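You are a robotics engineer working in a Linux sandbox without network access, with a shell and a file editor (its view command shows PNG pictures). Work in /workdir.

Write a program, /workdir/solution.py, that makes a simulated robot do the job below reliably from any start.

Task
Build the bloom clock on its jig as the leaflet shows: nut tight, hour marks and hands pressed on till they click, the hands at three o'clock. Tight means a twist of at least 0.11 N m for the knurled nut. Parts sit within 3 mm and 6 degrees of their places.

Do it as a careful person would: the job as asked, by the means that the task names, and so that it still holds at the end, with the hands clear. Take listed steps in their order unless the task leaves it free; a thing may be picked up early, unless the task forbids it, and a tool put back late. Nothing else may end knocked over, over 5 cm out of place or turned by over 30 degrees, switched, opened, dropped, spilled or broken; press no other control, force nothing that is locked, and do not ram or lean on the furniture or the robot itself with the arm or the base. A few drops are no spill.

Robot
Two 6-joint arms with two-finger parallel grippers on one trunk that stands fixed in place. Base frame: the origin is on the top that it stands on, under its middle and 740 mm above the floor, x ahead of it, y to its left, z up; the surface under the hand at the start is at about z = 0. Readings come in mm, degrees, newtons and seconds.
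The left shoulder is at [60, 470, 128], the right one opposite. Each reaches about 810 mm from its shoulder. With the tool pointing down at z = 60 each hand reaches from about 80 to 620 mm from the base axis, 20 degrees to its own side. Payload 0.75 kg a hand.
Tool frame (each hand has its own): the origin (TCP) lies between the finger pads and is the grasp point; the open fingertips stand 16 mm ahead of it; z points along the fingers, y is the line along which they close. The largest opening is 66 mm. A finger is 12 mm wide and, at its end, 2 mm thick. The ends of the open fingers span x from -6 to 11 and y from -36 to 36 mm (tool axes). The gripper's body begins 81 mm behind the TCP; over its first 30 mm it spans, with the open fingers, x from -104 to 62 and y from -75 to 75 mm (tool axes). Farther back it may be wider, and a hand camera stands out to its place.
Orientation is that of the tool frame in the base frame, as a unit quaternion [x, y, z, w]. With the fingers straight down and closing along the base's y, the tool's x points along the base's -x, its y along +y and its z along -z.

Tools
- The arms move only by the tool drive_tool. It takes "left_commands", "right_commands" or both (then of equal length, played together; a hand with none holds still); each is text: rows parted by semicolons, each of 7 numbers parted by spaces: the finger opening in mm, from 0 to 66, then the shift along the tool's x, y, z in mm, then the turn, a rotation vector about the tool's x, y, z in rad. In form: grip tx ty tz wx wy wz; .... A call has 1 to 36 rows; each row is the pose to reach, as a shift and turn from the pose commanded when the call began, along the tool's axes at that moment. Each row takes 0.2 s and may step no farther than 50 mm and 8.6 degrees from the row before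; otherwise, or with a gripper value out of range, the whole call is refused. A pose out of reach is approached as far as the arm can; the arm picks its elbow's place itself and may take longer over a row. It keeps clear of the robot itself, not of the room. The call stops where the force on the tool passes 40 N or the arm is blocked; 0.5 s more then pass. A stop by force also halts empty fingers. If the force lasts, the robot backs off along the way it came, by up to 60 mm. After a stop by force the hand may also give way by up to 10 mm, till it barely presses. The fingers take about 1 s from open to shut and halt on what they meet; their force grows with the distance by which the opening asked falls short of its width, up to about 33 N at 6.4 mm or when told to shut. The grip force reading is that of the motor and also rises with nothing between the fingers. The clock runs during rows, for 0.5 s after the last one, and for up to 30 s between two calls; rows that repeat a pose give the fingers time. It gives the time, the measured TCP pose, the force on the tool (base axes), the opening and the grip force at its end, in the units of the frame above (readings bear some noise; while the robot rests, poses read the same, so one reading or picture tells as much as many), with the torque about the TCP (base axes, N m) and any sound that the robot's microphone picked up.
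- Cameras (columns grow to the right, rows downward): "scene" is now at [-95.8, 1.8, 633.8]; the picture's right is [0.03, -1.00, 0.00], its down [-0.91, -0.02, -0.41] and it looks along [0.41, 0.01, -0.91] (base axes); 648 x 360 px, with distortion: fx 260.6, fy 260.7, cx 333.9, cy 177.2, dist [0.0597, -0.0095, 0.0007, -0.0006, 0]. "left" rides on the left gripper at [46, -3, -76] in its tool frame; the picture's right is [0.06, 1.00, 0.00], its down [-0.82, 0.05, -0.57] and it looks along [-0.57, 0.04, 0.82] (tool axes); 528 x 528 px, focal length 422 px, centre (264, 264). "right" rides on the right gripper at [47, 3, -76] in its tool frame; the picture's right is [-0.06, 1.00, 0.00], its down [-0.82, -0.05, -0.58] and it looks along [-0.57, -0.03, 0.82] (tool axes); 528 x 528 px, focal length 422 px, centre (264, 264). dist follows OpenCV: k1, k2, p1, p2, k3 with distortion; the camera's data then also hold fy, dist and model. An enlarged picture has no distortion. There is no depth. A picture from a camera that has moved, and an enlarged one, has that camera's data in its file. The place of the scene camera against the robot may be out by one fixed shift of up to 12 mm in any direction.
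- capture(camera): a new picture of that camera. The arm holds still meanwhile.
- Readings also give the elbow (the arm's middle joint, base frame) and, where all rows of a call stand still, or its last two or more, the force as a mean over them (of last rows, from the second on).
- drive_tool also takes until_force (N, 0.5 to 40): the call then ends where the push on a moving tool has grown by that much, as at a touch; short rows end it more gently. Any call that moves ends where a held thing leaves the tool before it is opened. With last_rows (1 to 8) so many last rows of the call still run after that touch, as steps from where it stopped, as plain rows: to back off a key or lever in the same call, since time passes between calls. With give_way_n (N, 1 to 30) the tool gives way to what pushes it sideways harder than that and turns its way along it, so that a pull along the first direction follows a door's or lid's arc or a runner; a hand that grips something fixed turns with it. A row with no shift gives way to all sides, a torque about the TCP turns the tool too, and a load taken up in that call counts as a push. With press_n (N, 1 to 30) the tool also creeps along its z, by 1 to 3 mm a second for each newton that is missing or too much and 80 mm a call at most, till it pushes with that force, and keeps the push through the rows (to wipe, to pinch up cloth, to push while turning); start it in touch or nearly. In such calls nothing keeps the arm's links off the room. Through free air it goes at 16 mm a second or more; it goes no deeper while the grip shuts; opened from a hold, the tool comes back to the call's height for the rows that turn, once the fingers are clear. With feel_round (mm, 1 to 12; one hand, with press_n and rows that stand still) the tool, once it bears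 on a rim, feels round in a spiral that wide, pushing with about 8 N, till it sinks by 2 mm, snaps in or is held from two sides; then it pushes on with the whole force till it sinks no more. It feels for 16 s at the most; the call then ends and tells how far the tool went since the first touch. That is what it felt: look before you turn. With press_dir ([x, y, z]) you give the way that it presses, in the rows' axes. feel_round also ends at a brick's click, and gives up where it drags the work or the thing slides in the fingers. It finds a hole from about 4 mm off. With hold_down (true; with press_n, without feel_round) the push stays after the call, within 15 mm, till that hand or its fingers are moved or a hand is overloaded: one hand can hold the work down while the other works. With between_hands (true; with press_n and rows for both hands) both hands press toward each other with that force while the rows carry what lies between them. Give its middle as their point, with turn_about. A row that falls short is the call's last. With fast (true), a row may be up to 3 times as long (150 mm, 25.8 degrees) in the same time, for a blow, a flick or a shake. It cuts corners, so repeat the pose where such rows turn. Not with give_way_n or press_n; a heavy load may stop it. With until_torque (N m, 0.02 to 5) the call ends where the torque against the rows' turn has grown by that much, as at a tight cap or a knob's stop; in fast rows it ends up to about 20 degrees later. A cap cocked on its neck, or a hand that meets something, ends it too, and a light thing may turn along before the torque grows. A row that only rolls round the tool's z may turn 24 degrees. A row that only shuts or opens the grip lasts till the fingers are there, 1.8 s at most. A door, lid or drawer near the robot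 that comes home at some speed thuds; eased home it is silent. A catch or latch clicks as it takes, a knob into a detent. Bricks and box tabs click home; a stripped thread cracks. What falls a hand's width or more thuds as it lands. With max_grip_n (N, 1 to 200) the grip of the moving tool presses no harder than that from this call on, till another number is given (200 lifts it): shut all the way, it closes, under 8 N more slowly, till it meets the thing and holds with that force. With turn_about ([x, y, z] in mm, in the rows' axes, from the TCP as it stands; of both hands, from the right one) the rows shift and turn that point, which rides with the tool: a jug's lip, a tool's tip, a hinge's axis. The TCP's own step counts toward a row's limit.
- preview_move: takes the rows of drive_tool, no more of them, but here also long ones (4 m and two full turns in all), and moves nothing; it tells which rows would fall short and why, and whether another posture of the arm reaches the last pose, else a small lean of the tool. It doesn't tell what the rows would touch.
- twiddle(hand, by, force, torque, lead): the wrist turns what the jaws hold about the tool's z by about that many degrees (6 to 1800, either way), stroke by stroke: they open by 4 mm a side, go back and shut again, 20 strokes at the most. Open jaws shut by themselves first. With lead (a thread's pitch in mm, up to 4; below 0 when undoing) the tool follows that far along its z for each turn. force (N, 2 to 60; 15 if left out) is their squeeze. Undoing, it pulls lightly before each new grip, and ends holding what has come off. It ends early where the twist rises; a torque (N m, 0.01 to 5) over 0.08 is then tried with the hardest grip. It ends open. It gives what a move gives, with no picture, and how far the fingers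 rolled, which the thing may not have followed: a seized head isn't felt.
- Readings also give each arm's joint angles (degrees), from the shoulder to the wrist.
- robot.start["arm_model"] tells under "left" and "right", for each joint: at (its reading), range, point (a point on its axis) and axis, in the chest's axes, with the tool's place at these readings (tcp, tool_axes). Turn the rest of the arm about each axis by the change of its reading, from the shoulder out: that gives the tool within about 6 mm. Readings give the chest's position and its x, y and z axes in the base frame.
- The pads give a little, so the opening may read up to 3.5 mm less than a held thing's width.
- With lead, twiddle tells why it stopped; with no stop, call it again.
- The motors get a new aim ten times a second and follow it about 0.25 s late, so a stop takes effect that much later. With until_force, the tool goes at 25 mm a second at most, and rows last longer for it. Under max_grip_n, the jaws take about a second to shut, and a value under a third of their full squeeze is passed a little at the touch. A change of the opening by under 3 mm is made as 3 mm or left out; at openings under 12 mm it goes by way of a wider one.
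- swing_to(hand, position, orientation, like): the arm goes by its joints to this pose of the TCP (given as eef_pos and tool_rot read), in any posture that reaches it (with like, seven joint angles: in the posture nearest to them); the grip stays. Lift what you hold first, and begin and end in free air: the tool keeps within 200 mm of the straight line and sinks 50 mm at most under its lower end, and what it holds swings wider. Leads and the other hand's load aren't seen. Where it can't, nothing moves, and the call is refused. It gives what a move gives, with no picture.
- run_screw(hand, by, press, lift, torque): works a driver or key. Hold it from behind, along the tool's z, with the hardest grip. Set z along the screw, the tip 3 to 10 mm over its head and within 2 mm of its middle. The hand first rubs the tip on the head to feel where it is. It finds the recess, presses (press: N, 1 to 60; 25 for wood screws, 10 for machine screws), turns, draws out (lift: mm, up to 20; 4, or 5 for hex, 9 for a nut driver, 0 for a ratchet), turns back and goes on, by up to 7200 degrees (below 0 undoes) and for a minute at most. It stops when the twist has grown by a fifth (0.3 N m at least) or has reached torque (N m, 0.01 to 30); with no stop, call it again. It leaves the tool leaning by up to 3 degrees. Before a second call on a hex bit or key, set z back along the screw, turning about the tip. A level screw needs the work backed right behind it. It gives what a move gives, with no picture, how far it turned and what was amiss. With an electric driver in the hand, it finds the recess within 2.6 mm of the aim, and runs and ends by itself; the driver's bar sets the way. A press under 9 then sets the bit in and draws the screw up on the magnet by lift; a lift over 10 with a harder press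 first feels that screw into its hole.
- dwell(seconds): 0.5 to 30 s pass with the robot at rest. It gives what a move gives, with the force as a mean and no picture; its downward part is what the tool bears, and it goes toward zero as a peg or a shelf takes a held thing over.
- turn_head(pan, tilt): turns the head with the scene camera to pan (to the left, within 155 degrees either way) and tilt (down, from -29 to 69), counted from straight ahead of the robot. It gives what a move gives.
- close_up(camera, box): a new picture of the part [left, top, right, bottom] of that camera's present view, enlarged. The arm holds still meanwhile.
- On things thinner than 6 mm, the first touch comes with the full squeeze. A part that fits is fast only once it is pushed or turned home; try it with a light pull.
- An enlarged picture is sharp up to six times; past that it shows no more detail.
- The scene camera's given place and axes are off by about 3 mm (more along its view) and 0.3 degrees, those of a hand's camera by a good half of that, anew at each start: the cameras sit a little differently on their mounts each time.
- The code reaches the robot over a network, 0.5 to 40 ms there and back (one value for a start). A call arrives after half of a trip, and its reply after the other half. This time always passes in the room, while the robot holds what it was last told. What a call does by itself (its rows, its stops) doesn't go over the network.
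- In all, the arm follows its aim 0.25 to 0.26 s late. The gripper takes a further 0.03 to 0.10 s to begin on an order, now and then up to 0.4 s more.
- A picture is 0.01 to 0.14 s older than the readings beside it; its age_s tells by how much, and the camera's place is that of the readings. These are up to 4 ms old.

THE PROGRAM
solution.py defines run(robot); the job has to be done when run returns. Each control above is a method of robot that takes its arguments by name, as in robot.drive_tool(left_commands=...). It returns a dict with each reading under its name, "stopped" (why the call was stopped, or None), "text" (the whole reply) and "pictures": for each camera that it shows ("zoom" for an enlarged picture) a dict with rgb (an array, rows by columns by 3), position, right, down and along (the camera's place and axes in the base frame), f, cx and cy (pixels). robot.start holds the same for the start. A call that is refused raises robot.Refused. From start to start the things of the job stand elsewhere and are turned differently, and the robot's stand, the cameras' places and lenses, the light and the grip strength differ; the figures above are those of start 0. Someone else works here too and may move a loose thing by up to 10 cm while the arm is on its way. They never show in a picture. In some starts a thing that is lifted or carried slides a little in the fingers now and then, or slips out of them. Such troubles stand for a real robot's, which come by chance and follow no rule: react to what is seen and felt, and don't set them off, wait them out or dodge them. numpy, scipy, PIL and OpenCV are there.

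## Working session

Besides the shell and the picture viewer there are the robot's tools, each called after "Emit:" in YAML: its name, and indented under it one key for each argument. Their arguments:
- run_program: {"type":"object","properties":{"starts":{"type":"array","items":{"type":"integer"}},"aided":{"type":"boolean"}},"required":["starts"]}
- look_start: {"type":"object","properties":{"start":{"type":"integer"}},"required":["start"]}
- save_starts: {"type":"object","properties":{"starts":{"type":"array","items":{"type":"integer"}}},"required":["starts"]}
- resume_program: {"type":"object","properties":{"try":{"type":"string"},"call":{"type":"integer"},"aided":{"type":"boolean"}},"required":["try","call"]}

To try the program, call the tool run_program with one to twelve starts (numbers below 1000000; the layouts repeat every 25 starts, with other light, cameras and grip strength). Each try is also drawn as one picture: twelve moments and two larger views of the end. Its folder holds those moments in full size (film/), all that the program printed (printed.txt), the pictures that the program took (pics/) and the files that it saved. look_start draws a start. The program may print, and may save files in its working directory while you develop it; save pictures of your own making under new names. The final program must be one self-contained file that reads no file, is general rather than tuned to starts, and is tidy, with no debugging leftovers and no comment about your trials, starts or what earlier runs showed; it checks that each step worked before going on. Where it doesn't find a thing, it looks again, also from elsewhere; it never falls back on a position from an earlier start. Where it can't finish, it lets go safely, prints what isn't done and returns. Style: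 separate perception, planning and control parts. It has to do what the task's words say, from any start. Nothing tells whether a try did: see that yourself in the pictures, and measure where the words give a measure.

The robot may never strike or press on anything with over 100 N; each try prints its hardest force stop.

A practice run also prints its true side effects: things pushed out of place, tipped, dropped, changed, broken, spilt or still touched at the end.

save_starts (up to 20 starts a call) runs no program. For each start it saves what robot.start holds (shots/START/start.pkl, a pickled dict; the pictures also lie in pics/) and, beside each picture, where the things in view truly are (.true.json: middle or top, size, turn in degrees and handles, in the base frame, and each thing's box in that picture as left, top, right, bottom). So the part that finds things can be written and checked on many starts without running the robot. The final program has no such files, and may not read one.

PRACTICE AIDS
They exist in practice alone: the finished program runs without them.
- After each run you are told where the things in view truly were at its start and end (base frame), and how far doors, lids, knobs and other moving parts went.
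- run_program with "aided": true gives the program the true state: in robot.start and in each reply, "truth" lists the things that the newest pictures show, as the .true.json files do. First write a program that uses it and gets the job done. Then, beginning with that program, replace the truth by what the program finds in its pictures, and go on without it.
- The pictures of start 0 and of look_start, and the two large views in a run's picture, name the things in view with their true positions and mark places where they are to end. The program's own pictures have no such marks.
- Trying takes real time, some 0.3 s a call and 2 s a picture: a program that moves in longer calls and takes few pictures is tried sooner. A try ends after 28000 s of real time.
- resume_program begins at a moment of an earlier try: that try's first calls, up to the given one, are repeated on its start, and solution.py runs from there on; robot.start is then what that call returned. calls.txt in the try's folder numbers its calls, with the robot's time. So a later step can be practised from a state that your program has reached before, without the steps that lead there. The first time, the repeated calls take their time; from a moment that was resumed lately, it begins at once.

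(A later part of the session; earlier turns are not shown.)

```bash
cd /workdir; cat exp/side.py; sed -n 255,336p src/g_close.py; cat src/t_run.py; grep -n "plan_side_looks" -A22 src/l_plan.py | head -50
```

```text
START=int([p for p in os.path.basename(os.getcwd()).split('_') if p.startswith('start')][0][5:]) if 'start' in os.getcwd() else 0
STAGE,FACE={8:(45,0),6:(41,41),11:(-45,-45),2:(45,0),5:(45,45),13:(-45,-45)}.get(START,(0,0))
def _fm(self):
    seat = self.supply.bring("movement", [(0, pose([*self.bench.jig[:2, 3], NEST_FLOOR], self.bench.jig[:3, :3]@rot_z(STAGE)))])
    self.hand.lower(seat)
    self.leave(seat, 2.5)
    self.movement = self.bench.fitted[-1].frame
Job.fit_movement=_fm
_ff=Job.fit_face
def _face(self):
    jig=self.bench.jig; take=Pair.take; b2=Pair.bring_to; carry=Pair.carry
    if FACE:
        import inspect,textwrap
        src=textwrap.dedent(inspect.getsource(_ff)).replace('FACE_HEIGHT], bench.jig[:3, :3])','FACE_HEIGHT], bench.jig[:3, :3]@rot_z(FACE))')
        L={}; exec(src,globals(),L); L['fit_face'](self)
    else: _ff(self)
    allviews(self)
Job.fit_face=_face
def truth(rig,tag):
    r=rig.link.call('capture',camera='right')
    _print(tag,[(t['name'][:12],t['yaw'],t['centre'],t['tilt']) for t in r.get('truth',[]) if any(w in t['name'] for w in('movement','face'))])
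def allviews(J):
    seat=pose(J.movement[:3,3],J.bench.jig[:3,:3]); out=[]
    for hand in J.supply.hands:
        for v in islice(hand.side_views(apply(seat,12*UP)),0,8 if hand is J.hand else 2): out.append(looks_askew(v,seat))
    _print('views',out)
_rs=Hand.reseat
def _reseat(self,*a):
    truth(self.rig,'before'); trace('reseat',None,None,skew=a[2])
    try: _rs(self,*a)
    finally: truth(self.rig,'after')
Hand.reseat=_reseat
STOP='tightening the nut'
_job=job
def job(robot):
    _job(robot)
    J=_R[0].extra['job']
    if STAGE: allviews(J)
    J.hand.stand_over(J.bench.fitted[-1],0); truth(J.rig,'end')
    return kind, free if kind != "movement" and on_other_top and free.share > max(fit.share, 0.8) else fit


def crossing(eyes, points):
    """Where the lines from some eyes through some points come nearest to each other."""
    across = [np.eye(3) - np.outer(ray, ray) for ray in unit(np.subtract(points, eyes))]
    return np.linalg.solve(sum(across), sum(matrix @ eye for matrix, eye in zip(across, eyes)))


def measure_fallen(views, part):
    """The kind and the fit of a part that lies or leans in any way, from two pictures."""
    def sought(view, guess):
        return search_outline(view, outline_of(guess.kind), guess.frame, 16, 1.1)

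    def fitted(kind, found):
        outline, spreads = outline_of(kind), np.array([4, 4, 4, 12, 12, 12 * (kind not in ROUND)])
        frame = pose(crossing([view.eye for view in views], [fit.frame[:3, 3] for fit in found]), found[0].frame[:3, :3])
        frame = fit_outline(views, outline, frame, spreads, (3, 2, 1.2, 0.8)).frame
        return Fit(frame, *np.mean([fit_outline([view], outline, frame, spreads / 8)[1:] for view in views], 0))

    first = sorted(((sought(views[0], guess), guess) for guess in ways_to_fall(part)), key=lambda item: -item[0].share)
    both = [(guess.kind, [fit, sought(views[1], guess)]) for fit, guess in first[:150]]
    both.sort(key=lambda item: -sum(fit.share for fit in item[1]))
    fits = [(kind, fitted(kind, found)) for kind, found in both[:16]]
    LOG[:] = [(round(f.share, 2), k[:2], round(angle_between(f.frame[:3, 2], UP))) for k, f in fits]
    return max(fits, key=lambda item: item[1].share)


def measure_on_rim(views, part):
    """The kind and the fit of a nut that stands on its rim; before the painting, that can't be told."""
    floor = corners_of(part)[:, 2].min()
    guesses = [resting(part.kind, middle_of(part), floor, rot_z(way) @ rot_y(90)) for way in range(0, 360, 10)]
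    fits = [fit_part(view, guesses, 12)[1] for view in views if floor < NEST_FLOOR]
    return part.kind, max(fits, key=lambda fit: fit.share, default=Fit(part.frame, 0.0, 0))


def measure_loose(views, part):
    """How a part that was found roughly lies; None if that is not plain from one picture, or not made out in two."""
    kind, fit = max((measure_lying(view, part) for view in views), key=lambda item: item[1].share)
    if fit.share < 0.84 and len(views) > 1:
        other_kind, other = (measure_on_rim if part.kind == "nut" else measure_fallen)(views, part)
        if other.share > fit.share + 0.08:
            kind, fit = other_kind, other
    return levelled(Part(kind, fit.frame)) if fit.share > (0.68 if len(views) > 1 else 0.84) else None


def measure_cap(view, mark):
    """An upright mark, as it is seen by its top alone; None if it is not there."""
    outline = partial(cap_outline, mark.kind)
    frame, share, _ = fit_outline([view], outline, search_outline(view, outline, mark.frame, 4).frame, (1, 1, 1, 0, 0, 0))
    top = view.project(apply(frame, circle(3, height_of(mark.kind))))
    golden = view.sample(gold_mask(view).astype(np.float32), top[None]).mean()
    LOG[:] = [share, golden]
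    return Part(mark.kind, frame) if share > 0.8 and golden > 0.5 else None


def measure_again(view, part):
    """A loose part that has been examined, as it is seen from where the hand is about to take it; None if it is not there."""
    seen = measure_part(view, [part], 4, 0.0 if abs(part.frame[2, 2]) > 0.97 else 2.0)
    return measure_cap(view, part) if seen is None and part.kind in MARKS and part.frame[2, 2] > 0.97 else seen


def measure_seated(view, part):
    """A part that was pressed in, as it is seen in its seat; None if it is not there."""
    seen = measure_cap(view, part) if part.kind in MARKS else measure_part(view, ways_to_turn(part), 5, held=True)
    near = seen is not None and flat_distance(seen.frame[:3, 3], part.frame[:3, 3]) < 3 and seen.frame[2, 3] > part.frame[2, 3] - 3
    return seen if near else None


def measure_in_fingers(view, part, closing):
    """A held part as it is seen, also if it has slid or turned; None if it is not there."""
    def bettered(fit, guesses):
        other = fit if fit.share > 0.88 else fit_part(view, guesses, 7, 3.0, held=True)[1]
        return other if other.share > fit.share + 0.05 and evidence(other) > evidence(fit) + 3 else fit

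    fit = fit_outline([view], outline_of(part.kind), part.frame, (2, 2, 2, 3, 3, 3 * (part.kind not in ROUND)))
    shares = [round(fit.share, 2)]
    fit = bettered(fit, ways_to_slide(part))
    shares.append(round(fit.share, 2))
    fit = bettered(fit, ways_to_pivot(part, closing) + ways_to_pivot(Part(part.kind, fit.frame), closing))
    LOG[:] = shares + [round(fit.share, 2)]
    return Part(part.kind, fit.frame) if fit.share > 0.55 else None


TRIES = 8


def worked(name, action):
    """Does something, and tells whether it went through; prints what went wrong."""
    try:
        action()
    except (Trouble, ArithmeticError, LookupError, RuntimeError, TypeError, ValueError, cv2.error) as trouble:
        print(f"{name}: {trouble}")
        trace("TROUBLE", None, None, why=why(trouble))
        return False
    return True


def carried_out(job, name, step):
    """Tries a step till it is done, getting clear after each mishap; tells whether it is done."""
    for _ in range(TRIES):
        if worked(name, step):
            checkpoint(name)
            return True
        any(worked("getting clear", job.recover) for _ in range(3))
    return False


def run(robot):
    job = Job(robot)
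    steps = job.steps()
    while steps and carried_out(job, *steps[0]):
        steps.pop(0)
    if steps:
        worked("letting go", job.supply.empty_hands)
        worked("parking", job.rig.make_way)
        print("Not done:", ", ".join(name for name, _ in steps))
    else:
        print("The clock is built.")
192:def plan_side_looks(solids, base, jig):
193-    """Tool poses from which the hand's camera sees under the face, straight onto a side of the nest; near ones come first."""
194-    for distance, bearing, pitch in product((230, 270, 310, 350), range(0, 360, 90), (-46, -54)):
195-        turn = tool_turn(bearing, pitch)
196-        tool = jig @ pose(rot_z(bearing) @ [-distance, 0, NEST_TOP + 6 + distance / 20] - turn @ EYE, turn)
197-        joints = posture(base, tool)
198-        if joints is not None and clearance(solids, base, joints, WIDE_OPEN) > 15:
199-            yield tool
200-
201-
202-def plan_face_looks(solids, base, face, count, keep):
203-    """Postures from which a hand's camera sees the face, as unlike each other as may be; an easy one comes first."""
204-    options, outward = [], heading(face[:3, 3] - base[:3, 3])
205-    for distance, bearing, slant, roll in product((230, 330, 450, 600), (-50, -20, 0, 20, 50),
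206-                                                  (10, 30, 45, 57), (-100, -45, 0, 45, 100)):
207-        turn = tool_turn(outward + bearing + roll)
208-        turn = swing_onto(turn @ SIGHT, rot_z(outward + bearing) @ rot_y(-slant) @ -UP) @ turn
209-        joints = posture(base, looking(face[:3, 3], distance, turn))
210-        if joints is not None and joints[1] > -25 and clearance(solids, base, joints, WIDE_OPEN, None, keep + 1) > keep:
211-            options.append((strain(joints) + abs(distance - 330) / 50 + slant / 30, joints))
212-    chosen = [joints for _, joints in sorted(options, key=lambda option: option[0])[:1]]
213-    while 0 < len(chosen) < min(count, len(options)):
214-        chosen.append(max((joints for _, joints in options),
```

```bash
cd /workdir; ls runs | tail -30; cat why.sh; cat exp/trace.py; cat exp/main.py; cat build.sh final.sh
```

```text
073_start163
073_start164
073_start171
073_start173
073_start176
074_start154
074_start155
074_start156
074_start158
074_start159
074_start160
074_start161
074_start162
074_start165
074_start167
074_start169
074_start182
075_start154
076_start154
077_start154
078_start16
078_start3
078_start6
078_start8
079_start0
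079_start11
079_start16
079_start2
079_start6
079_start8
#!/bin/bash
# why.sh run [before]: troubles of a run, with the lines before them
for d in /workdir/runs/$1*; do echo "--- $(basename $d) $(tail -n 1 $d/trace.txt | cut -c1-80)"; grep -h -B${2:-0} "TROUBLE\|Error" $d/trace.txt | grep -v '^--' | cut -c1-${3:-170}; grep -h "leant\|thud\|crack" $d/drive.txt | sed 's/q=.*gf=//' | cut -c1-150 | head -5; done


import pickle,time,os,glob
np.set_printoptions(precision=2, suppress=True, linewidth=200)
_T=[]; _R=[None]; LOG=[]
def small(v):
    d=dict(v.__dict__); d['rgb']=np.clip(d['rgb'],0,255).astype(np.uint8); d['channels']={}; return d
def now():
    return max(a.reply['time'] for a in _R[0].arms.values()) if _R[0] else 0
def trace(tag,view,result,**kw):
    n=len(_T); _T.append(tag); txt=f'{n:3d} t={now():.0f} {tag}'
    kw={k:(tuple(v) if isinstance(v,Part) else v) for k,v in kw.items()}
    if isinstance(result,Part):
        txt+=f' {result.kind} {result.frame[:3,3]} tilt {angle_between(result.frame[:3,2],UP):.1f} {LOG}'
        if 'part' in kw: d=inverse(kw['part'][1])@result.frame; txt+=f' d={result.frame[:3,3]-kw["part"][1][:3,3]} {turn_vector(d[:3,:3])}'
    elif view is not None and 'part' in kw: txt+=f' NONE {kw["part"][0]} {kw["part"][1][:3,3]} {LOG}'
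    txt+=''.join(f' {k}={np.round(np.array(v,float),2) if not isinstance(v,str) else v}' for k,v in kw.items() if k!='part' and np.size(v)<13)
    open('trace.txt','a').write(txt.replace('np.float64','')+'\n')
    if view is not None:
        pickle.dump((tag,small(view),tuple(result) if isinstance(result,Part) else result,kw,{s:(a.tool,a.opening) for s,a in _R[0].arms.items()}),open(f'v{n:03d}.pkl','wb'))
_drive=drive_together
def drive_together(aims,**o):
    try: _drive(aims,**o)
    finally:
        for self,rows in aims.items():
            r=self.reply; extra=[l for l in r['text'].split('\n') if not l.startswith(('left','right','time','chest','head')) or 'out of reach' in l]
            P_,A_=joint_axes(self.stated_base,self.read); F_=np.array(r[self.side+'_wrist_force']); tau=-((np.cross(self.stated[:3,3]-P_,F_)/1000+r[self.side+'_ft_torque'])*A_).sum(1)
            open('tau.txt','a').write(' '.join(f'{x:.3f}' for x in (r['time'],self.side=='right',*tau,*(self.aim-self.aim_for(self.joints)),*self.joints))+'\n')
            open('drive.txt','a').write(f"{r['time']:.1f} {self.side[0]} n={len(rows)} {self.tool[:3,3]} q={self.joints.round(1)} F={np.array(r[self.side+'_wrist_force'])} op={self.opening} gf={r[self.side+'_grasp_force']} {r['stopped'] or ''} {extra or ''}\n")
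_settle=Arm.settle
def _slog(self,point,target,within,*a,**k):
    t=self.reply['time']; ok=False
    try: _settle(self,point,target,within,*a,**k); ok=True
    finally: trace('settle',None,None,ok=ok,secs=self.reply['time']-t,miss=target-apply(self.tool,point))
Arm.settle=_slog
class _Proxy:
    def __init__(s,robot): s._r=robot; s.start=robot.start; s.Refused=robot.Refused; s.calls=0; s.last_time=0; s.timed_call=0
    def __getattr__(s,name):
        f=getattr(s._r,name)
        def call(*a,**k):
            s.calls+=1; r=f(*a,**k)
            if 'time' in r: s.last_time=r['time']; s.timed_call=s.calls
            return r
        return call
def _plain(x):
    if isinstance(x,tuple) and hasattr(x,'_fields'): return ('@'+type(x).__name__,[_plain(v) for v in x],id(x))
    if isinstance(x,list): return [_plain(v) for v in x]
    if isinstance(x,dict): return {k:_plain(v) for k,v in x.items()}
    return x
def _fancy(x,memo):
    if isinstance(x,tuple) and x and isinstance(x[0],str) and x[0][:1]=='@':
        if x[2] not in memo: memo[x[2]]=globals()[x[0][1:]](*[_fancy(v,memo) for v in x[1]])
        return memo[x[2]]
    if isinstance(x,list): return [_fancy(v,memo) for v in x]
    if isinstance(x,dict): return {k:_fancy(v,memo) for k,v in x.items()}
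    return x
def _holders(rig): return dict(cal=rig.calibration,bench=rig.bench,cams=rig.cameras,rig=rig,**rig.arms,**getattr(rig,'extra',{}))
def checkpoint(name):
    rig=_R[0]; rob=rig.link.robot; ok=(np.ndarray,list,dict,tuple,float,int,str,bool,type(None))
    r=rob.dwell(seconds=0.5)
    state={k:{n:_plain(v) for n,v in o.__dict__.items() if isinstance(v,ok) and n not in('arms','extra')} for k,o in _holders(rig).items()}
    run=os.path.basename(os.getcwd())
    pickle.dump(dict(name=name,start=dict(rob.start),calls=rob.calls,time=r['time'],n=len(_T),state=state),open(f'/workdir/ckpt/{run}_{rob.calls}_{r["time"]:.1f}.pkl','wb'))
    open('trace.txt','a').write(f'== checkpoint {name} call {rob.calls} t={r["time"]:.1f}\n')
def begin(robot,make=None):
    rob=_Proxy(robot); t=robot.start['time']; ck=None
    if t>1:
        s=os.getcwd().split('_')[-1]; s=[p for p in os.path.basename(os.getcwd()).split('_') if p.startswith('start')][0]
        fs=sorted(glob.glob(f'/workdir/ckpt/*_{s}_*.pkl'),key=lambda f:abs(float(f[:-4].split('_')[-1])-t))
        ck=pickle.load(open(fs[0],'rb')); rob.start=ck['start']; rob.calls=ck['calls']; _T.extend([0]*ck['n']); print('resumed',fs[0],t)
    rig=(make or Rig)(rob); _R[0]=rig
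    if ck:
        memo={}
        for k,o in _holders(rig).items(): o.__dict__.update(_fancy(ck['state'].get(k,{}),memo))
        for a in rig.arms.values(): a.take(robot.start)
    return rig,ck and ck['name']

def run(robot):
    import traceback
    try: job(robot)
    except Exception: open('trace.txt','a').write(traceback.format_exc()); print('EXC')
def make(robot):
    J=Job(robot); J.rig.extra=dict(hand=J.hand,lefthand=J.supply.hands[1],pair=J.pair,job=J); return J.rig
def why(t):
    import traceback
    return str(t) if isinstance(t,Trouble) else 'Error '+traceback.format_exc()
def job(robot):
    rig,stage=begin(robot,make); J=rig.extra['job']; steps=J.steps(); names=[n for n,_ in steps]
    at=0 if stage is None else names.index(stage)+1
    for name,step in steps[at:]:
        if name in SKIP: continue
        if not carried_out(J,name,step):
            print('FAILED at',name); trace('FAILED',None,None)
            if not GO_ON: return
        if name==STOP: break
    rig.make_way(); print('done')
SKIP=[]; STOP=None; GO_ON=False
_print=print
def print(*a):
    if a and ': ' not in str(a[0]): _print(*a)
#!/bin/bash
# build.sh [extra.py]: src/*.py (+ an experiment) -> solution.py
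cd /workdir; cat src/*.py $@ > solution.py; python3 -m py_compile solution.py
#!/bin/bash
# the final file: src without the development lines
cd /workdir
cat src/*.py | grep -v '^ *\(trace(\|LOG\|shares = \[round\|shares.append\|checkpoint(\)' | python3 -c "
import sys,re
s=sys.stdin.read()
s=re.sub(r'\n+(# ={20,}\n# [^\n]+\n# ={20,})',r'\n\n\n\1',s)
sys.stdout.write(s)" > solution.py; python3 -m py_compile solution.py
```

```bash
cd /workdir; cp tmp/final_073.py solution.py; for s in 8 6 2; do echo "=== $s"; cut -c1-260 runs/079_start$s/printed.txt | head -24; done
```

```text
=== 8
views [True, True, True, True, True, True]
before [('clock moveme', -144.0, [308.0, -60.0, 65.0], 0), ('painted cloc', -91.0, [308.0, -59.0, 62.0], 0)]
after [('clock moveme', -140.0, [308.0, -61.0, 65.0], 0), ('painted cloc', -87.0, [308.0, -61.0, 62.0], 0)]
before [('clock moveme', -145.0, [308.0, -60.0, 65.0], 0), ('painted cloc', -92.0, [308.0, -59.0, 62.0], 0)]
after [('clock moveme', -180.0, [308.0, -60.0, 65.0], 0), ('painted cloc', -127.0, [308.0, -60.0, 62.0], 0)]
before [('clock moveme', 179.0, [308.0, -60.0, 65.0], 0), ('painted cloc', -128.0, [308.0, -60.0, 62.0], 0)]
after [('clock moveme', -127.0, [308.0, -60.0, 65.0], 0), ('painted cloc', -75.0, [308.0, -60.0, 62.0], 0)]
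before [('clock moveme', -144.0, [308.0, -60.0, 65.0], 0), ('painted cloc', -92.0, [308.0, -59.0, 62.0], 0)]
after [('clock moveme', 180.0, [307.0, -61.0, 65.0], 0), ('painted cloc', -127.0, [308.0, -60.0, 62.0], 0)]
FAILED at tightening the nut
views [None, None, None, None, None, True]
end [('clock moveme', 179.0, [308.0, -60.0, 65.0], 0), ('painted cloc', -90.0, [309.0, -59.0, 62.0], 0)]
=== 6
views [True, None, True, True, True, True]
before [('clock moveme', -144.0, [358.0, -110.0, 65.0], 0), ('painted cloc', -59.0, [357.0, -110.0, 62.0], 0)]
after [('clock moveme', -128.0, [358.0, -112.0, 71.0], 5), ('painted cloc', -43.0, [357.0, -112.0, 68.0], 5), ('face rest', -77.0, [403.0, 158.0, 23.0], 0)]
FAILED at tightening the nut
views [None, True, None, None, True, None]
end [('clock moveme', -128.0, [358.0, -112.0, 71.0], 5), ('painted cloc', -43.0, [357.0, -112.0, 68.0], 5), ('face rest', -77.0, [403.0, 158.0, 23.0], 0)]
=== 2
views [True, True, True, True, True, True, True]
before [('clock moveme', -54.0, [308.0, -60.0, 65.0], 0), ('painted cloc', -93.0, [308.0, -60.0, 62.0], 0)]
after [('clock moveme', -90.0, [307.0, -61.0, 65.0], 0), ('painted cloc', -129.0, [307.0, -60.0, 62.0], 0)]
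before [('clock moveme', -91.0, [308.0, -60.0, 65.0], 0), ('painted cloc', -91.0, [308.0, -61.0, 62.0], 0)]
after [('clock moveme', -126.0, [308.0, -60.0, 65.0], 0), ('painted cloc', -126.0, [308.0, -61.0, 62.0], 0)]
before [('clock moveme', -145.0, [308.0, -60.0, 65.0], 0), ('painted cloc', -144.0, [307.0, -60.0, 62.0], 0)]
after [('clock moveme', -90.0, [308.0, -60.0, 65.0], 0), ('painted cloc', -90.0, [307.0, -61.0, 62.0], 0)]
before [('clock moveme', -91.0, [308.0, -60.0, 65.0], 0), ('painted cloc', -91.0, [308.0, -61.0, 62.0], 0)]
after [('clock moveme', -107.0, [307.0, -65.0, 73.0], 5), ('painted cloc', -106.0, [307.0, -65.0, 70.0], 5)]
FAILED at tightening the nut
views [None, True, None, None, True, True]
end [('clock moveme', -130.0, [278.0, -92.0, 74.0], 0), ('painted cloc', -129.0, [277.0, -92.0, 71.0], 0)]
```

```bash
cd /workdir; for s in 8; do echo "=== $s"; grep -n "reseat" runs/079_start$s/trace.txt; awk '/reseat/{c++} c==1' runs/079_start$s/trace.txt | head -50 | cut -c1-200; done; sed -n 1,200p src/r_pair.py
```

```text
=== 8
139:132 t=636 reseat skew=36.0
225:218 t=860 reseat skew=36.0
307:300 t=1101 reseat skew=-54.0
359:352 t=1231 reseat skew=36.0
132 t=636 reseat skew=36.0
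133 t=636 nut nut [303.27 -62.75  65.15] tilt 0.4 [(0.94, 'nu', 0), (0.94, 'nu', 0), (0.92, 'nu', 0), (0.94, 'nu', 0)] d=[-0.24 -0.54  0.63] [ 0.25 -0.2   0.  ]
134 t=646 settle ok=1.0 secs=8.1 miss=[ 0.07  0.48 -0.62]
135 t=660 settle ok=1.0 secs=5.6 miss=[-0.16 -0.1  -1.3 ]
136 t=661 sunk off=[-2.58  0.64  5.61]
137 t=668 settle ok=1.0 secs=2.2 miss=[-0.32 -0.27 -1.  ]
138 t=670 sunk off=[-0.27  0.49  7.56]
139 t=676 sunk off=[-0.38  0.39  7.39]
140 t=681 sunk off=[-0.64  0.67  6.78]
141 t=690 settle ok=1.0 secs=4.5 miss=[-0.27 -0.42 -3.3 ]
142 t=692 sunk off=[ 0.49 -1.23  7.74]
143 t=698 sunk off=[-0.04 -0.93  7.06]
144 t=703 sunk off=[ 0.03 -1.04  7.08]
145 t=719 settle ok=1.0 secs=9.0 miss=[-0.21 -0.1  -2.68]
146 t=720 sunk off=[-0.55 -0.79  5.2 ]
147 t=722 sunk off=[-1.57 -1.38  0.89]
148 t=730 square yaw=2.55 z=65.19
149 t=736 side square=0.11 askew=1.0
150 t=744 nut nut [303.29 -63.76  64.92] tilt 0.0 [(0.88, 'nu', 0), (0.92, 'nu', 0), (0.92, 'nu', 0), (0.92, 'nu', 0)] d=[-0.22 -1.56  0.4 ] [-0.13 -0.17 -0.  ]
151 t=748 settle ok=1.0 secs=2.3 miss=[-0.3   0.01 -0.42]
152 t=752 met h=-0.09
153 t=753 twist q=-147.17 tq=[-0.2   0.01  0.09]
154 t=754 twist q=-146.52 tq=[-0.33  0.06  0.15]
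155 t=756 twist q=-145.99 tq=[-0.32  0.1   0.16]
156 t=757 twist q=-145.87 tq=[-0.25  0.08  0.15]
157 t=758 twist q=-145.36 tq=[-0.13 -0.01  0.14]
158 t=759 twist q=-145.24 tq=[-0.11 -0.07  0.07]
159 t=760 twist q=-144.77 tq=[-0.3   0.09  0.16]
160 t=761 twist q=-144.54 tq=[-0.28  0.02  0.08]
161 t=762 twist q=-144.01 tq=[-0.09 -0.09  0.08]
162 t=764 twist q=-143.96 tq=[-0.25 -0.01  0.08]
163 t=765 twist q=-143.37 tq=[-0.33  0.07  0.11]
164 t=766 twist q=-143.26 tq=[-0.32  0.05  0.1 ]
165 t=767 twist q=-142.49 tq=[-0.17  0.    0.03]
166 t=768 twist q=-142.5 tq=[-0.17 -0.06 -0.02]
167 t=769 twist q=-142.39 tq=[-0.24  0.04  0.1 ]
168 t=770 twist q=-141.73 tq=[-0.34  0.09  0.1 ]
169 t=772 twist q=-141.62 tq=[-0.33  0.1   0.11]
170 t=773 twist q=-141.51 tq=[-0.28  0.03  0.12]
171 t=774 twist q=-141.1 tq=[-0.34  0.08  0.12]
172 t=775 twist q=-140.87 tq=[-0.29  0.07  0.12]
173 t=776 twist q=-140.4 tq=[-0.33  0.09  0.16]
174 t=777 twist q=-140.17 tq=[-0.08 -0.1   0.12]
175 t=778 twist q=-139.47 tq=[ 0.04 -0.13  0.05]
176 t=779 twist q=-139.46 tq=[ 0.07 -0.12  0.05]
177 t=780 twist q=-139.23 tq=[ 0.13 -0.18  0.02]
178 t=782 twist q=-138.41 tq=[-0.24  0.05  0.07]
179 t=783 twist q=-138.31 tq=[-0.1  -0.07  0.06]
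180 t=784 twist q=-138.18 tq=[ 0.17 -0.26  0.06]
181 t=785 twist q=-137.76 tq=[ 0.02 -0.14  0.1 ]


# ======================================================================================
# Control: carrying the face with both hands
# ======================================================================================

class Pair:
    """Carries the face level between the open fingers of both hands, which press lightly on its rim."""

    SQUEEZE = 7.0

    def __init__(self, rig):
        self.rig, self.bench, self.arms = rig, rig.bench, rig.arms
        self.frame = self.face = self.origin = self.bearings = None
        self.bite = self.gap = self.squeeze = 0.0

    def move(self, frame, gap=0.0, squeeze=SQUEEZE, stride=10.0):
        """Takes the frame that the hands stand round to a new pose, changing their gap and their squeeze on the way."""
        step = inverse(self.frame) @ frame
        shares = gentle_shares(max(np.linalg.norm(step[:3, 3]) / stride, turn_size(step) / 2.5,
                                   abs(gap - self.gap) / 3, abs(squeeze - self.squeeze) / 2))
        aims = {}
        for side, arm in self.arms.items():
            postures, biases = [], []
            for share in (0, *shares):
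                between = blend(self.frame, frame, share)
                apart, force = self.gap + share * (gap - self.gap), self.squeeze + share * (squeeze - self.squeeze)
                postures.append(joints_for(arm.base, between @ tool_at_rim(self.bearings[side], self.bite, apart)))
                if postures[-1] is None:
                    raise Trouble("a pose is out of reach")
                inward = -between[:3, :3] @ rot_z(self.bearings[side])[:, 0]
                biases.append(arm.bias_for(postures[-1], rim_point(self.bite), inward * force))
            aims[arm] = list(arm.aims_through(postures[1:], postures[0]) + np.array(biases[1:] + biases[-1:] * 2))
        self.frame, self.gap, self.squeeze = frame, gap, squeeze
        drive_together(aims)

    def look(self):
        """Notes the face's pose as the scene camera sees it, if it is about where it is thought to be."""
        guess = self.face
        view = self.rig.cameras.close("scene", guess[:3, 3], 110)
        face = fit_face(view, search_face(view, guess, 8, face_variants(view, guess, np.arange(-4.5, 5, 1.5), (-4, 0, 4))), 5)
        trace("face", view, face, off=None if face is None else face[:3, 3] - guess[:3, 3], turn=None if face is None else turn_vector(face[:3, :3] @ guess[:3, :3].T), z=None if face is None else face[2, 3])
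        if face is None:
            raise Trouble("the face is not where it should be")
        self.face = face

    def take(self, seat, deepest=10.0):
        """Closes both hands on the face's rim, with the fingertips no farther under it than this."""
        self.face = self.bench.face
        self.origin = pose(self.face[:3, 3], rot_z(heading(self.face[:3, 0])))
        self.bite, self.gap, self.squeeze = min(max(self.origin[2, 3] - FACE_THICKNESS - 3, 0), deepest), RIM_GAP, 0.0
        bases = {side: arm.base for side, arm in self.arms.items()}
        self.bearings = plan_rim_hold(self.bench.solids(face=False), bases, self.origin, seat, self.bite)
        self.frame = shifted(self.origin, 40 * UP)
        for side, arm in self.arms.items():
            arm.grip = RIM_OPENING
            self.rig.travel(arm, posture(arm.base, self.frame @ tool_at_rim(self.bearings[side], self.bite, RIM_GAP)))
        self.look()
        if flat_distance(self.face[:3, 3], self.origin[:3, 3]) > 3:
            raise Trouble("the face has been moved")
        self.move(self.origin, RIM_GAP, 0)
        self.move(self.origin, 0, 0)
        self.move(self.origin)
        self.face = self.origin

    def carry(self, goal, stride=10.0):
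        self.move(goal @ inverse(self.face) @ self.frame, stride=stride)
        self.face = goal

    def bring_to(self, goal, within, stride=10.0):
        """Moves the face till it is seen at a pose."""
        for _ in range(6):
            self.carry(goal, stride)
            self.look()
            if flat_distance(self.face[:3, 3], goal[:3, 3]) < within and turn_size(inverse(goal) @ self.face) < 1 + within / 2:
                return

    def lift(self, height):
        self.carry(shifted(self.face, (height - self.face[2, 3]) * UP))

    def let_go(self):
        self.move(self.frame, 0, 0)
        self.move(self.frame, RIM_GAP, 0)
        self.move(shifted(self.frame, 40 * UP), RIM_GAP, 0)

    def recover(self):
        """After a mishap, puts the face back where it was taken."""
        if self.squeeze > 0:
            if flat_distance(self.face[:3, 3], self.origin[:3, 3]) > 5:
                self.lift(FACE_HEIGHT + 60)
                self.carry(shifted(self.origin, (FACE_HEIGHT + 60 - self.origin[2, 3]) * UP), 20)
            self.carry(self.origin)
            self.let_go()
```

```bash
cd /workdir; for s in 8 6 2; do echo "=== $s"; grep " jig \| left \| shaft " runs/079_start$s/trace.txt | cut -c1-150; awk '/reseat/{p=1} p{print} /square yaw|TROUBLE/{p=0}' runs/079_start$s/trace.txt | cut -c1-110; done
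```

```text
=== 8
  0 t=100 jig d=[ 0.47  0.38 -0.28] share=0.9
 11 t=143 left movement [304.23 -62.55  40.  ] tilt 0.0 [(0.94, 'mo', 0)] d=[ 0.8 -0.3  0. ] [0.   0.   0.13]
 19 t=170 shaft movement [304.25 -62.67  40.  ] tilt 0.0 [1.0, 1.0, 1.0] d=[ 0.02 -0.12  0.  ] [0. 0. 0.] share=0.99
 26 t=188 left washer [304.51 -64.8   56.  ] tilt 0.0 [(0.99, 'wa', 0)] d=[ 0.26 -2.13  0.  ] [0. 0. 0.]
 28 t=194 shaft movement [303.86 -64.24  40.  ] tilt 0.0 [(0.99, 'wa', 0)] d=[-0.39 -1.56  0.  ] [0. 0. 0.] share=0.92
 52 t=285 shaft movement [303.83 -63.85  40.  ] tilt 0.0 [0.95, 0.95, 0.95] d=[-0.43 -1.18  0.  ] [0. 0. 0.] share=0.96
 56 t=302 left nut [303.12 -63.78  71.1 ] tilt 0.0 [(0.95, 'nu', 0)] d=[-0.7   0.07  0.  ] [0. 0. 0.]
132 t=636 reseat skew=36.0
133 t=636 nut nut [303.27 -62.75  65.15] tilt 0.4 [(0.94, 'nu', 0), (0.94, 'nu', 0), (0.92, 'nu', 0), (0.94, '
134 t=646 settle ok=1.0 secs=8.1 miss=[ 0.07  0.48 -0.62]
135 t=660 settle ok=1.0 secs=5.6 miss=[-0.16 -0.1  -1.3 ]
136 t=661 sunk off=[-2.58  0.64  5.61]
137 t=668 settle ok=1.0 secs=2.2 miss=[-0.32 -0.27 -1.  ]
138 t=670 sunk off=[-0.27  0.49  7.56]
139 t=676 sunk off=[-0.38  0.39  7.39]
140 t=681 sunk off=[-0.64  0.67  6.78]
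141 t=690 settle ok=1.0 secs=4.5 miss=[-0.27 -0.42 -3.3 ]
142 t=692 sunk off=[ 0.49 -1.23  7.74]
143 t=698 sunk off=[-0.04 -0.93  7.06]
144 t=703 sunk off=[ 0.03 -1.04  7.08]
145 t=719 settle ok=1.0 secs=9.0 miss=[-0.21 -0.1  -2.68]
146 t=720 sunk off=[-0.55 -0.79  5.2 ]
147 t=722 sunk off=[-1.57 -1.38  0.89]
148 t=730 square yaw=2.55 z=65.19
218 t=860 reseat skew=36.0
219 t=861 nut nut [303.47 -62.46  64.83] tilt 0.3 [(0.91, 'nu', 0), (0.91, 'nu', 0), (0.92, 'nu', 0), (0.89, '
220 t=874 settle ok=1.0 secs=10.9 miss=[-0.1   0.31 -0.94]
221 t=884 settle ok=1.0 secs=2.2 miss=[-0.08 -0.6  -1.83]
222 t=885 sunk off=[-0.82  0.86  3.2 ]
223 t=887 sunk off=[-1.45  0.75 -0.32]
224 t=894 square yaw=-36.76 z=65.18
300 t=1101 reseat skew=-54.0
301 t=1102 nut nut [303.25 -62.47  64.96] tilt 0.6 [(0.88, 'nu', 1), (0.88, 'nu', 0), (0.88, 'nu', 0), (0.88, 
302 t=1108 settle ok=1.0 secs=4.5 miss=[-0.42 -0.03 -0.13]
303 t=1130 settle ok=1.0 secs=13.2 miss=[ 0.37 -0.43 -0.31]
304 t=1131 sunk off=[-0.67  0.39  3.03]
305 t=1132 sunk off=[-0.24  0.9   0.13]
306 t=1141 square yaw=15.23 z=65.14
352 t=1231 reseat skew=36.0
353 t=1232 nut nut [303.51 -62.56  64.79] tilt 0.2 [(0.95, 'nu', 0), (0.97, 'nu', 0), (0.97, 'nu', 0), (0.95, 
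354 t=1236 settle ok=1.0 secs=2.3 miss=[ 0.09 -0.12  0.35]
355 t=1249 settle ok=1.0 secs=5.7 miss=[-0.15 -0.36 -0.99]
356 t=1250 sunk off=[-1.11  0.52  3.82]
357 t=1252 sunk off=[-1.44  0.51 -0.1 ]
358 t=1260 square yaw=-37.43 z=65.19
=== 6
  0 t=121 jig d=[-0.07  0.05  0.04] share=0.91
 11 t=173 left movement [ 358.42 -109.31   40.  ] tilt 0.0 [(0.68, 'mo', 0)] d=[ 0.8  -1.72  0.  ] [0.   0.   0.51]
 19 t=197 shaft movement [ 357.54 -108.42   40.  ] tilt 0.0 [1.0, 1.0, 1.0] d=[-0.88  0.88  0.  ] [0. 0. 0.] share=0.84
 26 t=216 left washer [ 356.9  -109.83   56.  ] tilt 0.0 [(0.96, 'wa', 0)] d=[-0.64 -1.41  0.  ] [0. 0. 0.]
 28 t=221 shaft movement [ 356.95 -109.26   40.  ] tilt 0.0 [(0.96, 'wa', 0)] d=[-0.59 -0.84  0.  ] [0. 0. 0.] share=0.9
 49 t=313 shaft movement [ 356.95 -109.67   40.  ] tilt 0.0 [0.95, 0.95, 0.95] d=[-0.59 -1.24  0.  ] [0. 0. 0.] share=0.86
 53 t=330 left nut [ 357.09 -109.09   71.1 ] tilt 0.0 [(0.92, 'nu', 0)] d=[0.15 0.58 0.  ] [0. 0. 0.]
 85 t=536 reseat skew=36.0
 86 t=536 nut nut [ 358.   -107.75   65.49] tilt 0.4 [(0.89, 'nu', 0), (0.86, 'nu', 1), (0.89, 'nu', 0), (0.89
 87 t=550 settle ok=1.0 secs=11.0 miss=[-0.41  0.16 -0.69]
 88 t=559 settle ok=1.0 secs=2.3 miss=[-0.37 -0.17 -0.96]
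 89 t=561 sunk off=[0.58 0.26 8.94]
 90 t=566 sunk off=[0.92 1.13 7.55]
 91 t=572 sunk off=[1.23 1.15 7.47]
 92 t=583 settle ok=1.0 secs=6.8 miss=[ 0.09 -0.07 -1.59]
 93 t=585 sunk off=[-1.06  0.19  9.07]
 94 t=590 sunk off=[-1.03  0.03  8.85]
 95 t=596 sunk off=[-1.22 -0.64  8.42]
 96 t=604 settle ok=1.0 secs=3.4 miss=[-0.02 -0.36 -1.13]
 97 t=606 sunk off=[0.65 0.65 8.35]
 98 t=612 sunk off=[1.01 1.85 7.12]
 99 t=617 sunk off=[1.42 1.96 6.95]
100 t=626 settle ok=1.0 secs=2.3 miss=[-0.43 -0.1  -2.66]
101 t=628 sunk off=[-0.05 -0.15  6.97]
102 t=633 sunk off=[0.56 0.71 6.73]
103 t=639 sunk off=[0.59 0.76 6.48]
104 t=643 TROUBLE why=the movement does not go square into its nest
=== 2
  0 t=102 jig d=[-0.07 -0.05 -0.18] share=0.92
 11 t=163 left movement [311.49 -63.37  40.  ] tilt 0.0 [(0.84, 'mo', 0)] d=[-0.87 -1.13 -0.  ] [0.   0.   0.11]
 19 t=190 shaft movement [311.43 -63.22  40.  ] tilt 0.0 [1.0, 1.0, 1.0] d=[-0.05  0.15  0.  ] [0. 0. 0.] share=0.85
 27 t=210 left washer [312.12 -63.79  56.  ] tilt 0.0 [(0.96, 'wa', 0)] d=[ 0.69 -0.57  0.  ] [0. 0. 0.]
 29 t=216 shaft movement [311.06 -63.75  40.  ] tilt 0.0 [(0.96, 'wa', 0)] d=[-0.37 -0.53  0.  ] [0. 0. 0.] share=0.89
 50 t=309 shaft movement [311.75 -64.19  40.  ] tilt 0.0 [1.0, 1.0, 1.0] d=[ 0.32 -0.97  0.  ] [0. 0. 0.] share=0.86
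 54 t=320 left nut [311.09 -63.08  71.1 ] tilt 0.0 [(0.94, 'nu', 0)] d=[-0.67  1.11  0.  ] [0. 0. 0.]
133 t=618 reseat skew=36.0
134 t=618 nut nut [312.71 -62.09  64.83] tilt 0.5 [(0.84, 'nu', 0), (0.86, 'nu', 0), (0.88, 'nu', 0), (0.89, '
135 t=626 settle ok=1.0 secs=5.7 miss=[0.01 0.1  0.13]
136 t=642 settle ok=1.0 secs=8.2 miss=[-0.37 -0.37 -1.24]
137 t=644 sunk off=[0.37 0.8  7.54]
138 t=649 sunk off=[ 0.64  1.38 -0.13]
139 t=658 square yaw=-39.44 z=65.36
185 t=851 reseat skew=36.0
186 t=852 nut nut [312.54 -62.35  65.11] tilt 0.1 [(0.88, 'nu', 0), (0.86, 'nu', 0), (0.86, 'nu', 0), (0.86, '
187 t=856 settle ok=1.0 secs=2.3 miss=[-0.29 -0.13  0.1 ]
188 t=867 settle ok=1.0 secs=3.4 miss=[-0.15 -0.4  -1.9 ]
189 t=869 sunk off=[0.73 1.41 7.69]
190 t=874 sunk off=[0.42 1.51 0.14]
191 t=883 square yaw=-35.67 z=65.27
206 t=939 reseat skew=-54.0
207 t=940 nut nut [312.76 -62.44  64.88] tilt 0.5 [(0.86, 'nu', 0), (0.88, 'nu', 0), (0.88, 'nu', 0), (0.91, '
208 t=948 settle ok=1.0 secs=5.8 miss=[-0.38 -0.01  0.17]
209 t=956 settle ok=1.0 secs=0.0 miss=[-0.21 -0.13 -0.72]
210 t=958 sunk off=[0.45 0.56 7.51]
211 t=963 sunk off=[ 0.75  0.77 -0.14]
212 t=972 square yaw=-0.18 z=65.25
234 t=1045 reseat skew=36.0
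235 t=1046 nut nut [312.67 -62.2   65.12] tilt 0.4 [(0.89, 'nu', 0), (0.88, 'nu', 0), (0.89, 'nu', 1), (0.89, 
236 t=1057 settle ok=1.0 secs=9.2 miss=[-0.23 -0.01 -0.83]
237 t=1068 settle ok=1.0 secs=3.4 miss=[ 0.07 -0.43 -1.11]
238 t=1070 sunk off=[0.91 1.44 7.8 ]
239 t=1075 sunk off=[1.2  1.98 1.83]
240 t=1089 settle ok=1.0 secs=9.3 miss=[ 0.04 -0.57 -1.4 ]
241 t=1091 sunk off=[-0.18 -0.12  8.69]
242 t=1097 sunk off=[-0.11 -0.14  8.46]
243 t=1102 sunk off=[0.54 0.88 8.47]
244 t=1107 settle ok=1.0 secs=0.0 miss=[-0.36 -0.09 -0.9 ]
245 t=1109 sunk off=[ 0.   -0.22  6.48]
246 t=1114 sunk off=[0.96 0.89 6.59]
247 t=1120 sunk off=[1.09 0.98 6.47]
248 t=1133 settle ok=1.0 secs=6.9 miss=[-0.2  -0.16 -3.22]
249 t=1135 sunk off=[-0.22 -0.84 10.4 ]
250 t=1140 sunk off=[-0.49 -3.04  8.68]
251 t=1145 TROUBLE why=the movement does not go square into its nest
```

```bash
cd /workdir; grep -n "def nest_side" -A48 src/g_close.py; grep -n "def ways_to_ride" -A6 src/g_close.py; cat tmp/t2.py; grep -n "def find_face" -A22 src/p_rig.py; cat src/e_face.py
```

```text
122:def nest_side(view, frame):
123-    """The side of the nest toward a frame's x, and the face's rim over it; the frame lies in the nest's floor."""
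124-    height = NEST_TOP - NEST_FLOOR
125-    half = np.c_[np.full(4, NEST_OUTER), (NEST_OUTER, NEST_OUTER, NEST_GAP, NEST_GAP), (-12, height, height, 0)]
126-    rims = [circle_edges(FACE_RADIUS, FACE_HEIGHT - NEST_FLOOR - depth, 200) for depth in (0, FACE_THICKNESS)]
127-    edges = [polygon_edges(half * [1, side, 1], 1.0, closed=False) for side in (-1, 1)] + [rim[rim[:, 0, 0] > 84] for rim in rims]
128-    return [(view.rgb, np.concatenate(edges))]
129-
130-
131-def finger_outline(opening, view, frame):
132-    corners = np.array([[-4.2, 0.6, 8], [-1.6, -0.13, 16], [9.0, -0.13, 16], [10.2, 7.3, 6]]) + [0, opening / 2, 0]
133-    return [(darkness(view), polygon_edges(chain, 0.8, closed=False)) for chain in (corners[::-1], corners * [1, -1, 1])]
134-
135-
136-def resting(kind, middle, floor, turn):
137-    """A part that rests on a top with this turn, with its middle over a place."""
138-    frame = pose(middle, turn) @ pose(-GRIPS[kind].middle * UP)
139-    return Part(kind, shifted(frame, (floor - corners_of(Part(kind, frame))[:, 2].min()) * UP))
140-
141-
142-def locate_shaft(view, movement, lowest):
143-    """The movement's frame, shifted level to where its shaft is seen, which is bare from a height upward."""
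144-    outline, middle = partial(shaft_outline, lowest), (lowest + height_of("movement")) / 2
145-    seen = apply(search_outline(view, outline, movement, 4, 0.4).frame, middle * UP)
146-    frame = pose(view.on_plane(view.project(seen), movement[2, 3] + middle) - middle * UP, movement[:3, :3])
147-    frame, share, _ = fit_outline([view], outline, frame, (1, 1, 0, 0, 0, 0), (0.8, 0.5, 0.3))
148-    trace("shaft", view, Part("movement", frame), part=Part("movement", movement), share=share)
149-    if share < 0.5:
150-        raise Trouble("the movement's shaft is not to be seen")
151-    return frame
152-
153-
154-def looks_askew(view, seat):
155-    """Whether the movement, seen from the side under the face, is askew; None if that is not plain.
156-
157-    If it is, its black corners stand out on both sides over the nest's wood.
158-    """
159-    facing = seat @ pose(rotation=rot_z(90 * round(heading(apply(inverse(seat), view.eye)) / 90)))
160-    frame, share, _ = search_outline(view, nest_side, facing, 4, 0.5)
161-
162-    def red_at(*point):
163-        patch = apply(frame, point + np.array(list(product([0], *[np.linspace(-1.5, 1.5, 9)] * 2))))
164-        return np.median(view.sample(view.channel(1, 0, 0), view.project(patch)[None]))
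165-
166-    case, wood = red_at(CASE_HALF, 0, 11), red_at(NEST_OUTER, 0, -5)
167-    left, right = (red_at(0, side * 35, 12.5) < (case + wood) / 2 for side in (-1, 1))
168-    trace("side", view, None, seat=seat, share=share, v=[case, wood, red_at(0, -35, 12.5), red_at(0, 35, 12.5)])
169-    return bool(left) if left == right and share > 0.65 and wood > 1.3 * case else None
170-
211:def ways_to_ride(nut):
212-    """How the nut may stand if the clock has since ridden up onto the nest's brackets, or has come down from there."""
213-    return [Part(nut.kind, shifted(nut.frame, way * (NEST_TOP - NEST_FLOOR) * UP)) for way in (0, -1, -0.5, 0.5, 1)]
214-
215-
216-def ways_to_pivot(part, closing):
217-    """How a part may have turned between fingers that close along a direction."""
import sys; sys.path.insert(0,'tmp')
from sv import *
rec=[]
G['trace']=lambda *a,**k: rec.append(k)
for d in sorted(glob.glob(sys.argv[1])):
    print(d); out=[]
    for v,kw,arms in views(d):
        if 'seat' not in kw: continue
        r=looks_askew(v,kw['seat']); k=rec[-1]; c,w,a,b=k['v']
        out.append(f"{str(r)[0]}({k['share']:.2f} {c:.0f}/{w:.0f}: {(a-c)/(w-c):.2f} {(b-c)/(w-c):.2f})")
    print('  '+' '.join(out))
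92:    def find_face(self):
93-        self.make_way()
94-        self.bench.note_face(self.locate_face()[1])
95-
96-    def locate_face(self):
97-        """A picture of the scene camera, and the face's pose in it."""
98-        for height in (FACE_REST_TOP + FACE_THICKNESS, FACE_THICKNESS):
99-            middle = spot_face(self.cameras.whole("scene"), [320, 40, height], 280)
100-            if middle is not None:
101-                view, guess = self.cameras.close("scene", middle, 115), pose(middle)
102-                variants = face_variants(view, guess, np.arange(-45, 45, 1.5), scales=(0.97, 1, 1.03))
103-                face = fit_face(view, search_face(view, guess, 20, variants))
104-                face = face if face is None else face_upright(view, face)
105-                if face is not None:
106-                    return view, face
107-        raise Trouble("the face is not to be seen")
108-
109-    def sight_fingertips(self, arm):
110-        views = [self.cameras.close(arm.side, apply(arm.tool, FINGERTIPS + [0, side * arm.opening / 2, 0]), 16) for side in (-1, 1)]
111-        for view in views:
112-            view.covers = []
113-        outline = partial(finger_outline, arm.opening)
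114-        tool, share, _ = fit_outline(views, outline, arm.tool, (3, 3, 3, 0, 0, 0), (4, 2.5, 1.2, 0.6, 0.3))

# ======================================================================================
# Perception: the painted face
# ======================================================================================

def ring_image(view):
    return view.channel(0, 1.25, -1)


def search_face(view, guess, reach, variants):
    """Tries variants of a guessed pose, each shifted within reach; gives that at which most hour rings show."""
    per_mm, margin = 1.5, int(reach * 1.5)
    flat = view.flatten(ring_image(view), guess, reach + 100, per_mm)
    answers = {}
    for size, radii in RING_RADII.items():
        answer = np.arcsinh(np.maximum(cv2.filter2D(flat, -1, ring_kernel(*radii, 1.3, per_mm)), -5) / 10)
        answers[size] = cv2.GaussianBlur(cv2.dilate(answer, np.ones((3, 3))), (0, 0), 1.0)
    eye, best = apply(inverse(guess), view.eye), (-np.inf,)
    for variant in variants:
        rays = apply(inverse(guess) @ variant, HOUR_HOLES) - eye
        cells = np.round(per_mm * np.clip(eye - rays * eye[2] / rays[:, 2:], -99, 99)[:, :2]).astype(int) + len(flat) // 2
        total = sum(answers[size][row - margin:row + margin + 1, column - margin:column + margin + 1]
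                    for size, (row, column) in zip(HOUR_SIZE, cells))
        place, score = peak(total)
        if score > best[0]:
            best = (score, shifted(variant, guess[:3, :2] @ place / per_mm))
    return best[1]


def face_variants(view, guess, turns, tilts=(0,), scales=(1,)):
    """A guessed pose turned about its axis, tilted toward the camera, and moved along the line of sight."""
    sight = guess[:3, 3] - view.eye
    across = unit(np.cross(sight, UP))
    return [pose(view.eye + scale * sight, nudge(np.r_[0, 0, 0, tilt * across])[:3, :3] @ guess[:3, :3] @ rot_z(turn))
            for turn in turns for tilt in tilts for scale in scales]


def find_rings(view, face, hours, reach):
    """Pixels and strengths of the hour rings, each within reach of where the face's pose puts it."""
    image, pixels, strengths = ring_image(view), [], []
    per_mm = 4.0
    if view.scale(face[:3, 3]) > 1.5 * per_mm:
        per_mm = view.scale(face[:3, 3]) / 1.4
    for hour in hours:
        kernel = ring_kernel(*RING_RADII[HOUR_SIZE[hour]], 1.3, per_mm)
        hole = face @ pose(HOUR_HOLES[hour])
        patch = view.flatten(image, hole, len(kernel) // 2 / per_mm + reach, per_mm)
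        place, strength = peak(cv2.matchTemplate(patch, kernel, cv2.TM_CCORR))
        pixels.append(view.project(apply(hole, [*place / per_mm, 0])))
        rim = apply(hole, circle(RING_RADII[HOUR_SIZE[hour]][1] + 0.5, 0, 8) + [*place / per_mm, 0])
        strengths.append(strength if view.shows(view.project(rim), 2).all() and not view.hidden(rim).any() else 0.0)
    return np.array(pixels), np.array(strengths)


def fit_face(view, face, least=6, reaches=(5, 2, 1)):
    """The face's pose from its hour rings, given a guess within a few mm; None if too few show."""
    hours = np.arange(12)
    for reach in reaches:
        pixels, strengths = find_rings(view, face, hours, reach)
        clear = strengths > max(10.0, 0.55 * np.sort(strengths)[-4])
        if clear.sum() < least:
            return None
        scale = view.scale(face[:3, 3])

        def misses(change):
            return (view.project(apply(face @ nudge(change), HOUR_HOLES[clear])) - pixels[clear]).ravel() / scale

        fit = least_squares(misses, np.zeros(6), loss="cauchy", f_scale=0.08 * reach ** 1.5)
        face = face @ nudge(fit.x)
    return face if (np.hypot(*fit.fun.reshape(-1, 2).T) < 0.3).sum() >= least else None


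def locate_hole(view, face, hour):
    """Where an hour's hole is: the likeliest point on the line of sight to its ring."""
    (pixel,), (strength,) = find_rings(view, face, [hour], 4)
    if strength < 10:
        raise Trouble("an hour's hole is not to be seen")
    ray = view.ray(pixel)
    weighted = ray * [1, 1, 4]
    return view.eye + ray * ((apply(face, HOUR_HOLES[hour]) - view.eye) @ weighted) / (ray @ weighted)


def face_upright(view, face):
    """Turns the face's frame by quarters till its x points to twelve, by the pink in the painting."""
    angles = -3.0 * (np.arange(120) - 2)
    points = np.array([[rot_z(angle)[:, 0] * radius for angle in angles] for radius in (62, 65, 83, 86)])
    pink = view.sample(view.channel(1, 0, -1), view.project(apply(face, points))).mean(0).reshape(24, 5).mean(1)
    likeness = [np.corrcoef(np.roll(pink, -6 * quarter), PINKNESS)[0, 1] for quarter in range(4)]
    return face @ pose(rotation=rot_z(-90 * int(np.argmax(likeness)))) if max(likeness) > 0.5 else None


def spot_face(view, around, reach):
    """The middle of the face's ring of purple paint, within reach of a point, to about a centimetre."""
    middle, per_mm = pose(around), 0.5
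    rim = int(FACE_RADIUS * per_mm)
    red, green, blue = np.moveaxis(view.flatten(view.rgb, middle, reach + FACE_RADIUS, per_mm), -1, 0)
    paint = ((red > 1.3 * green + 3) & (blue > 1.15 * green + 2)).astype(np.float32)
    place, score = peak(cv2.filter2D(paint, -1, ring_kernel(55, FACE_RADIUS, 15, per_mm))[rim:-rim, rim:-rim])
    return apply(middle, [*place / per_mm, 0]) if score > 0.2 else None
```

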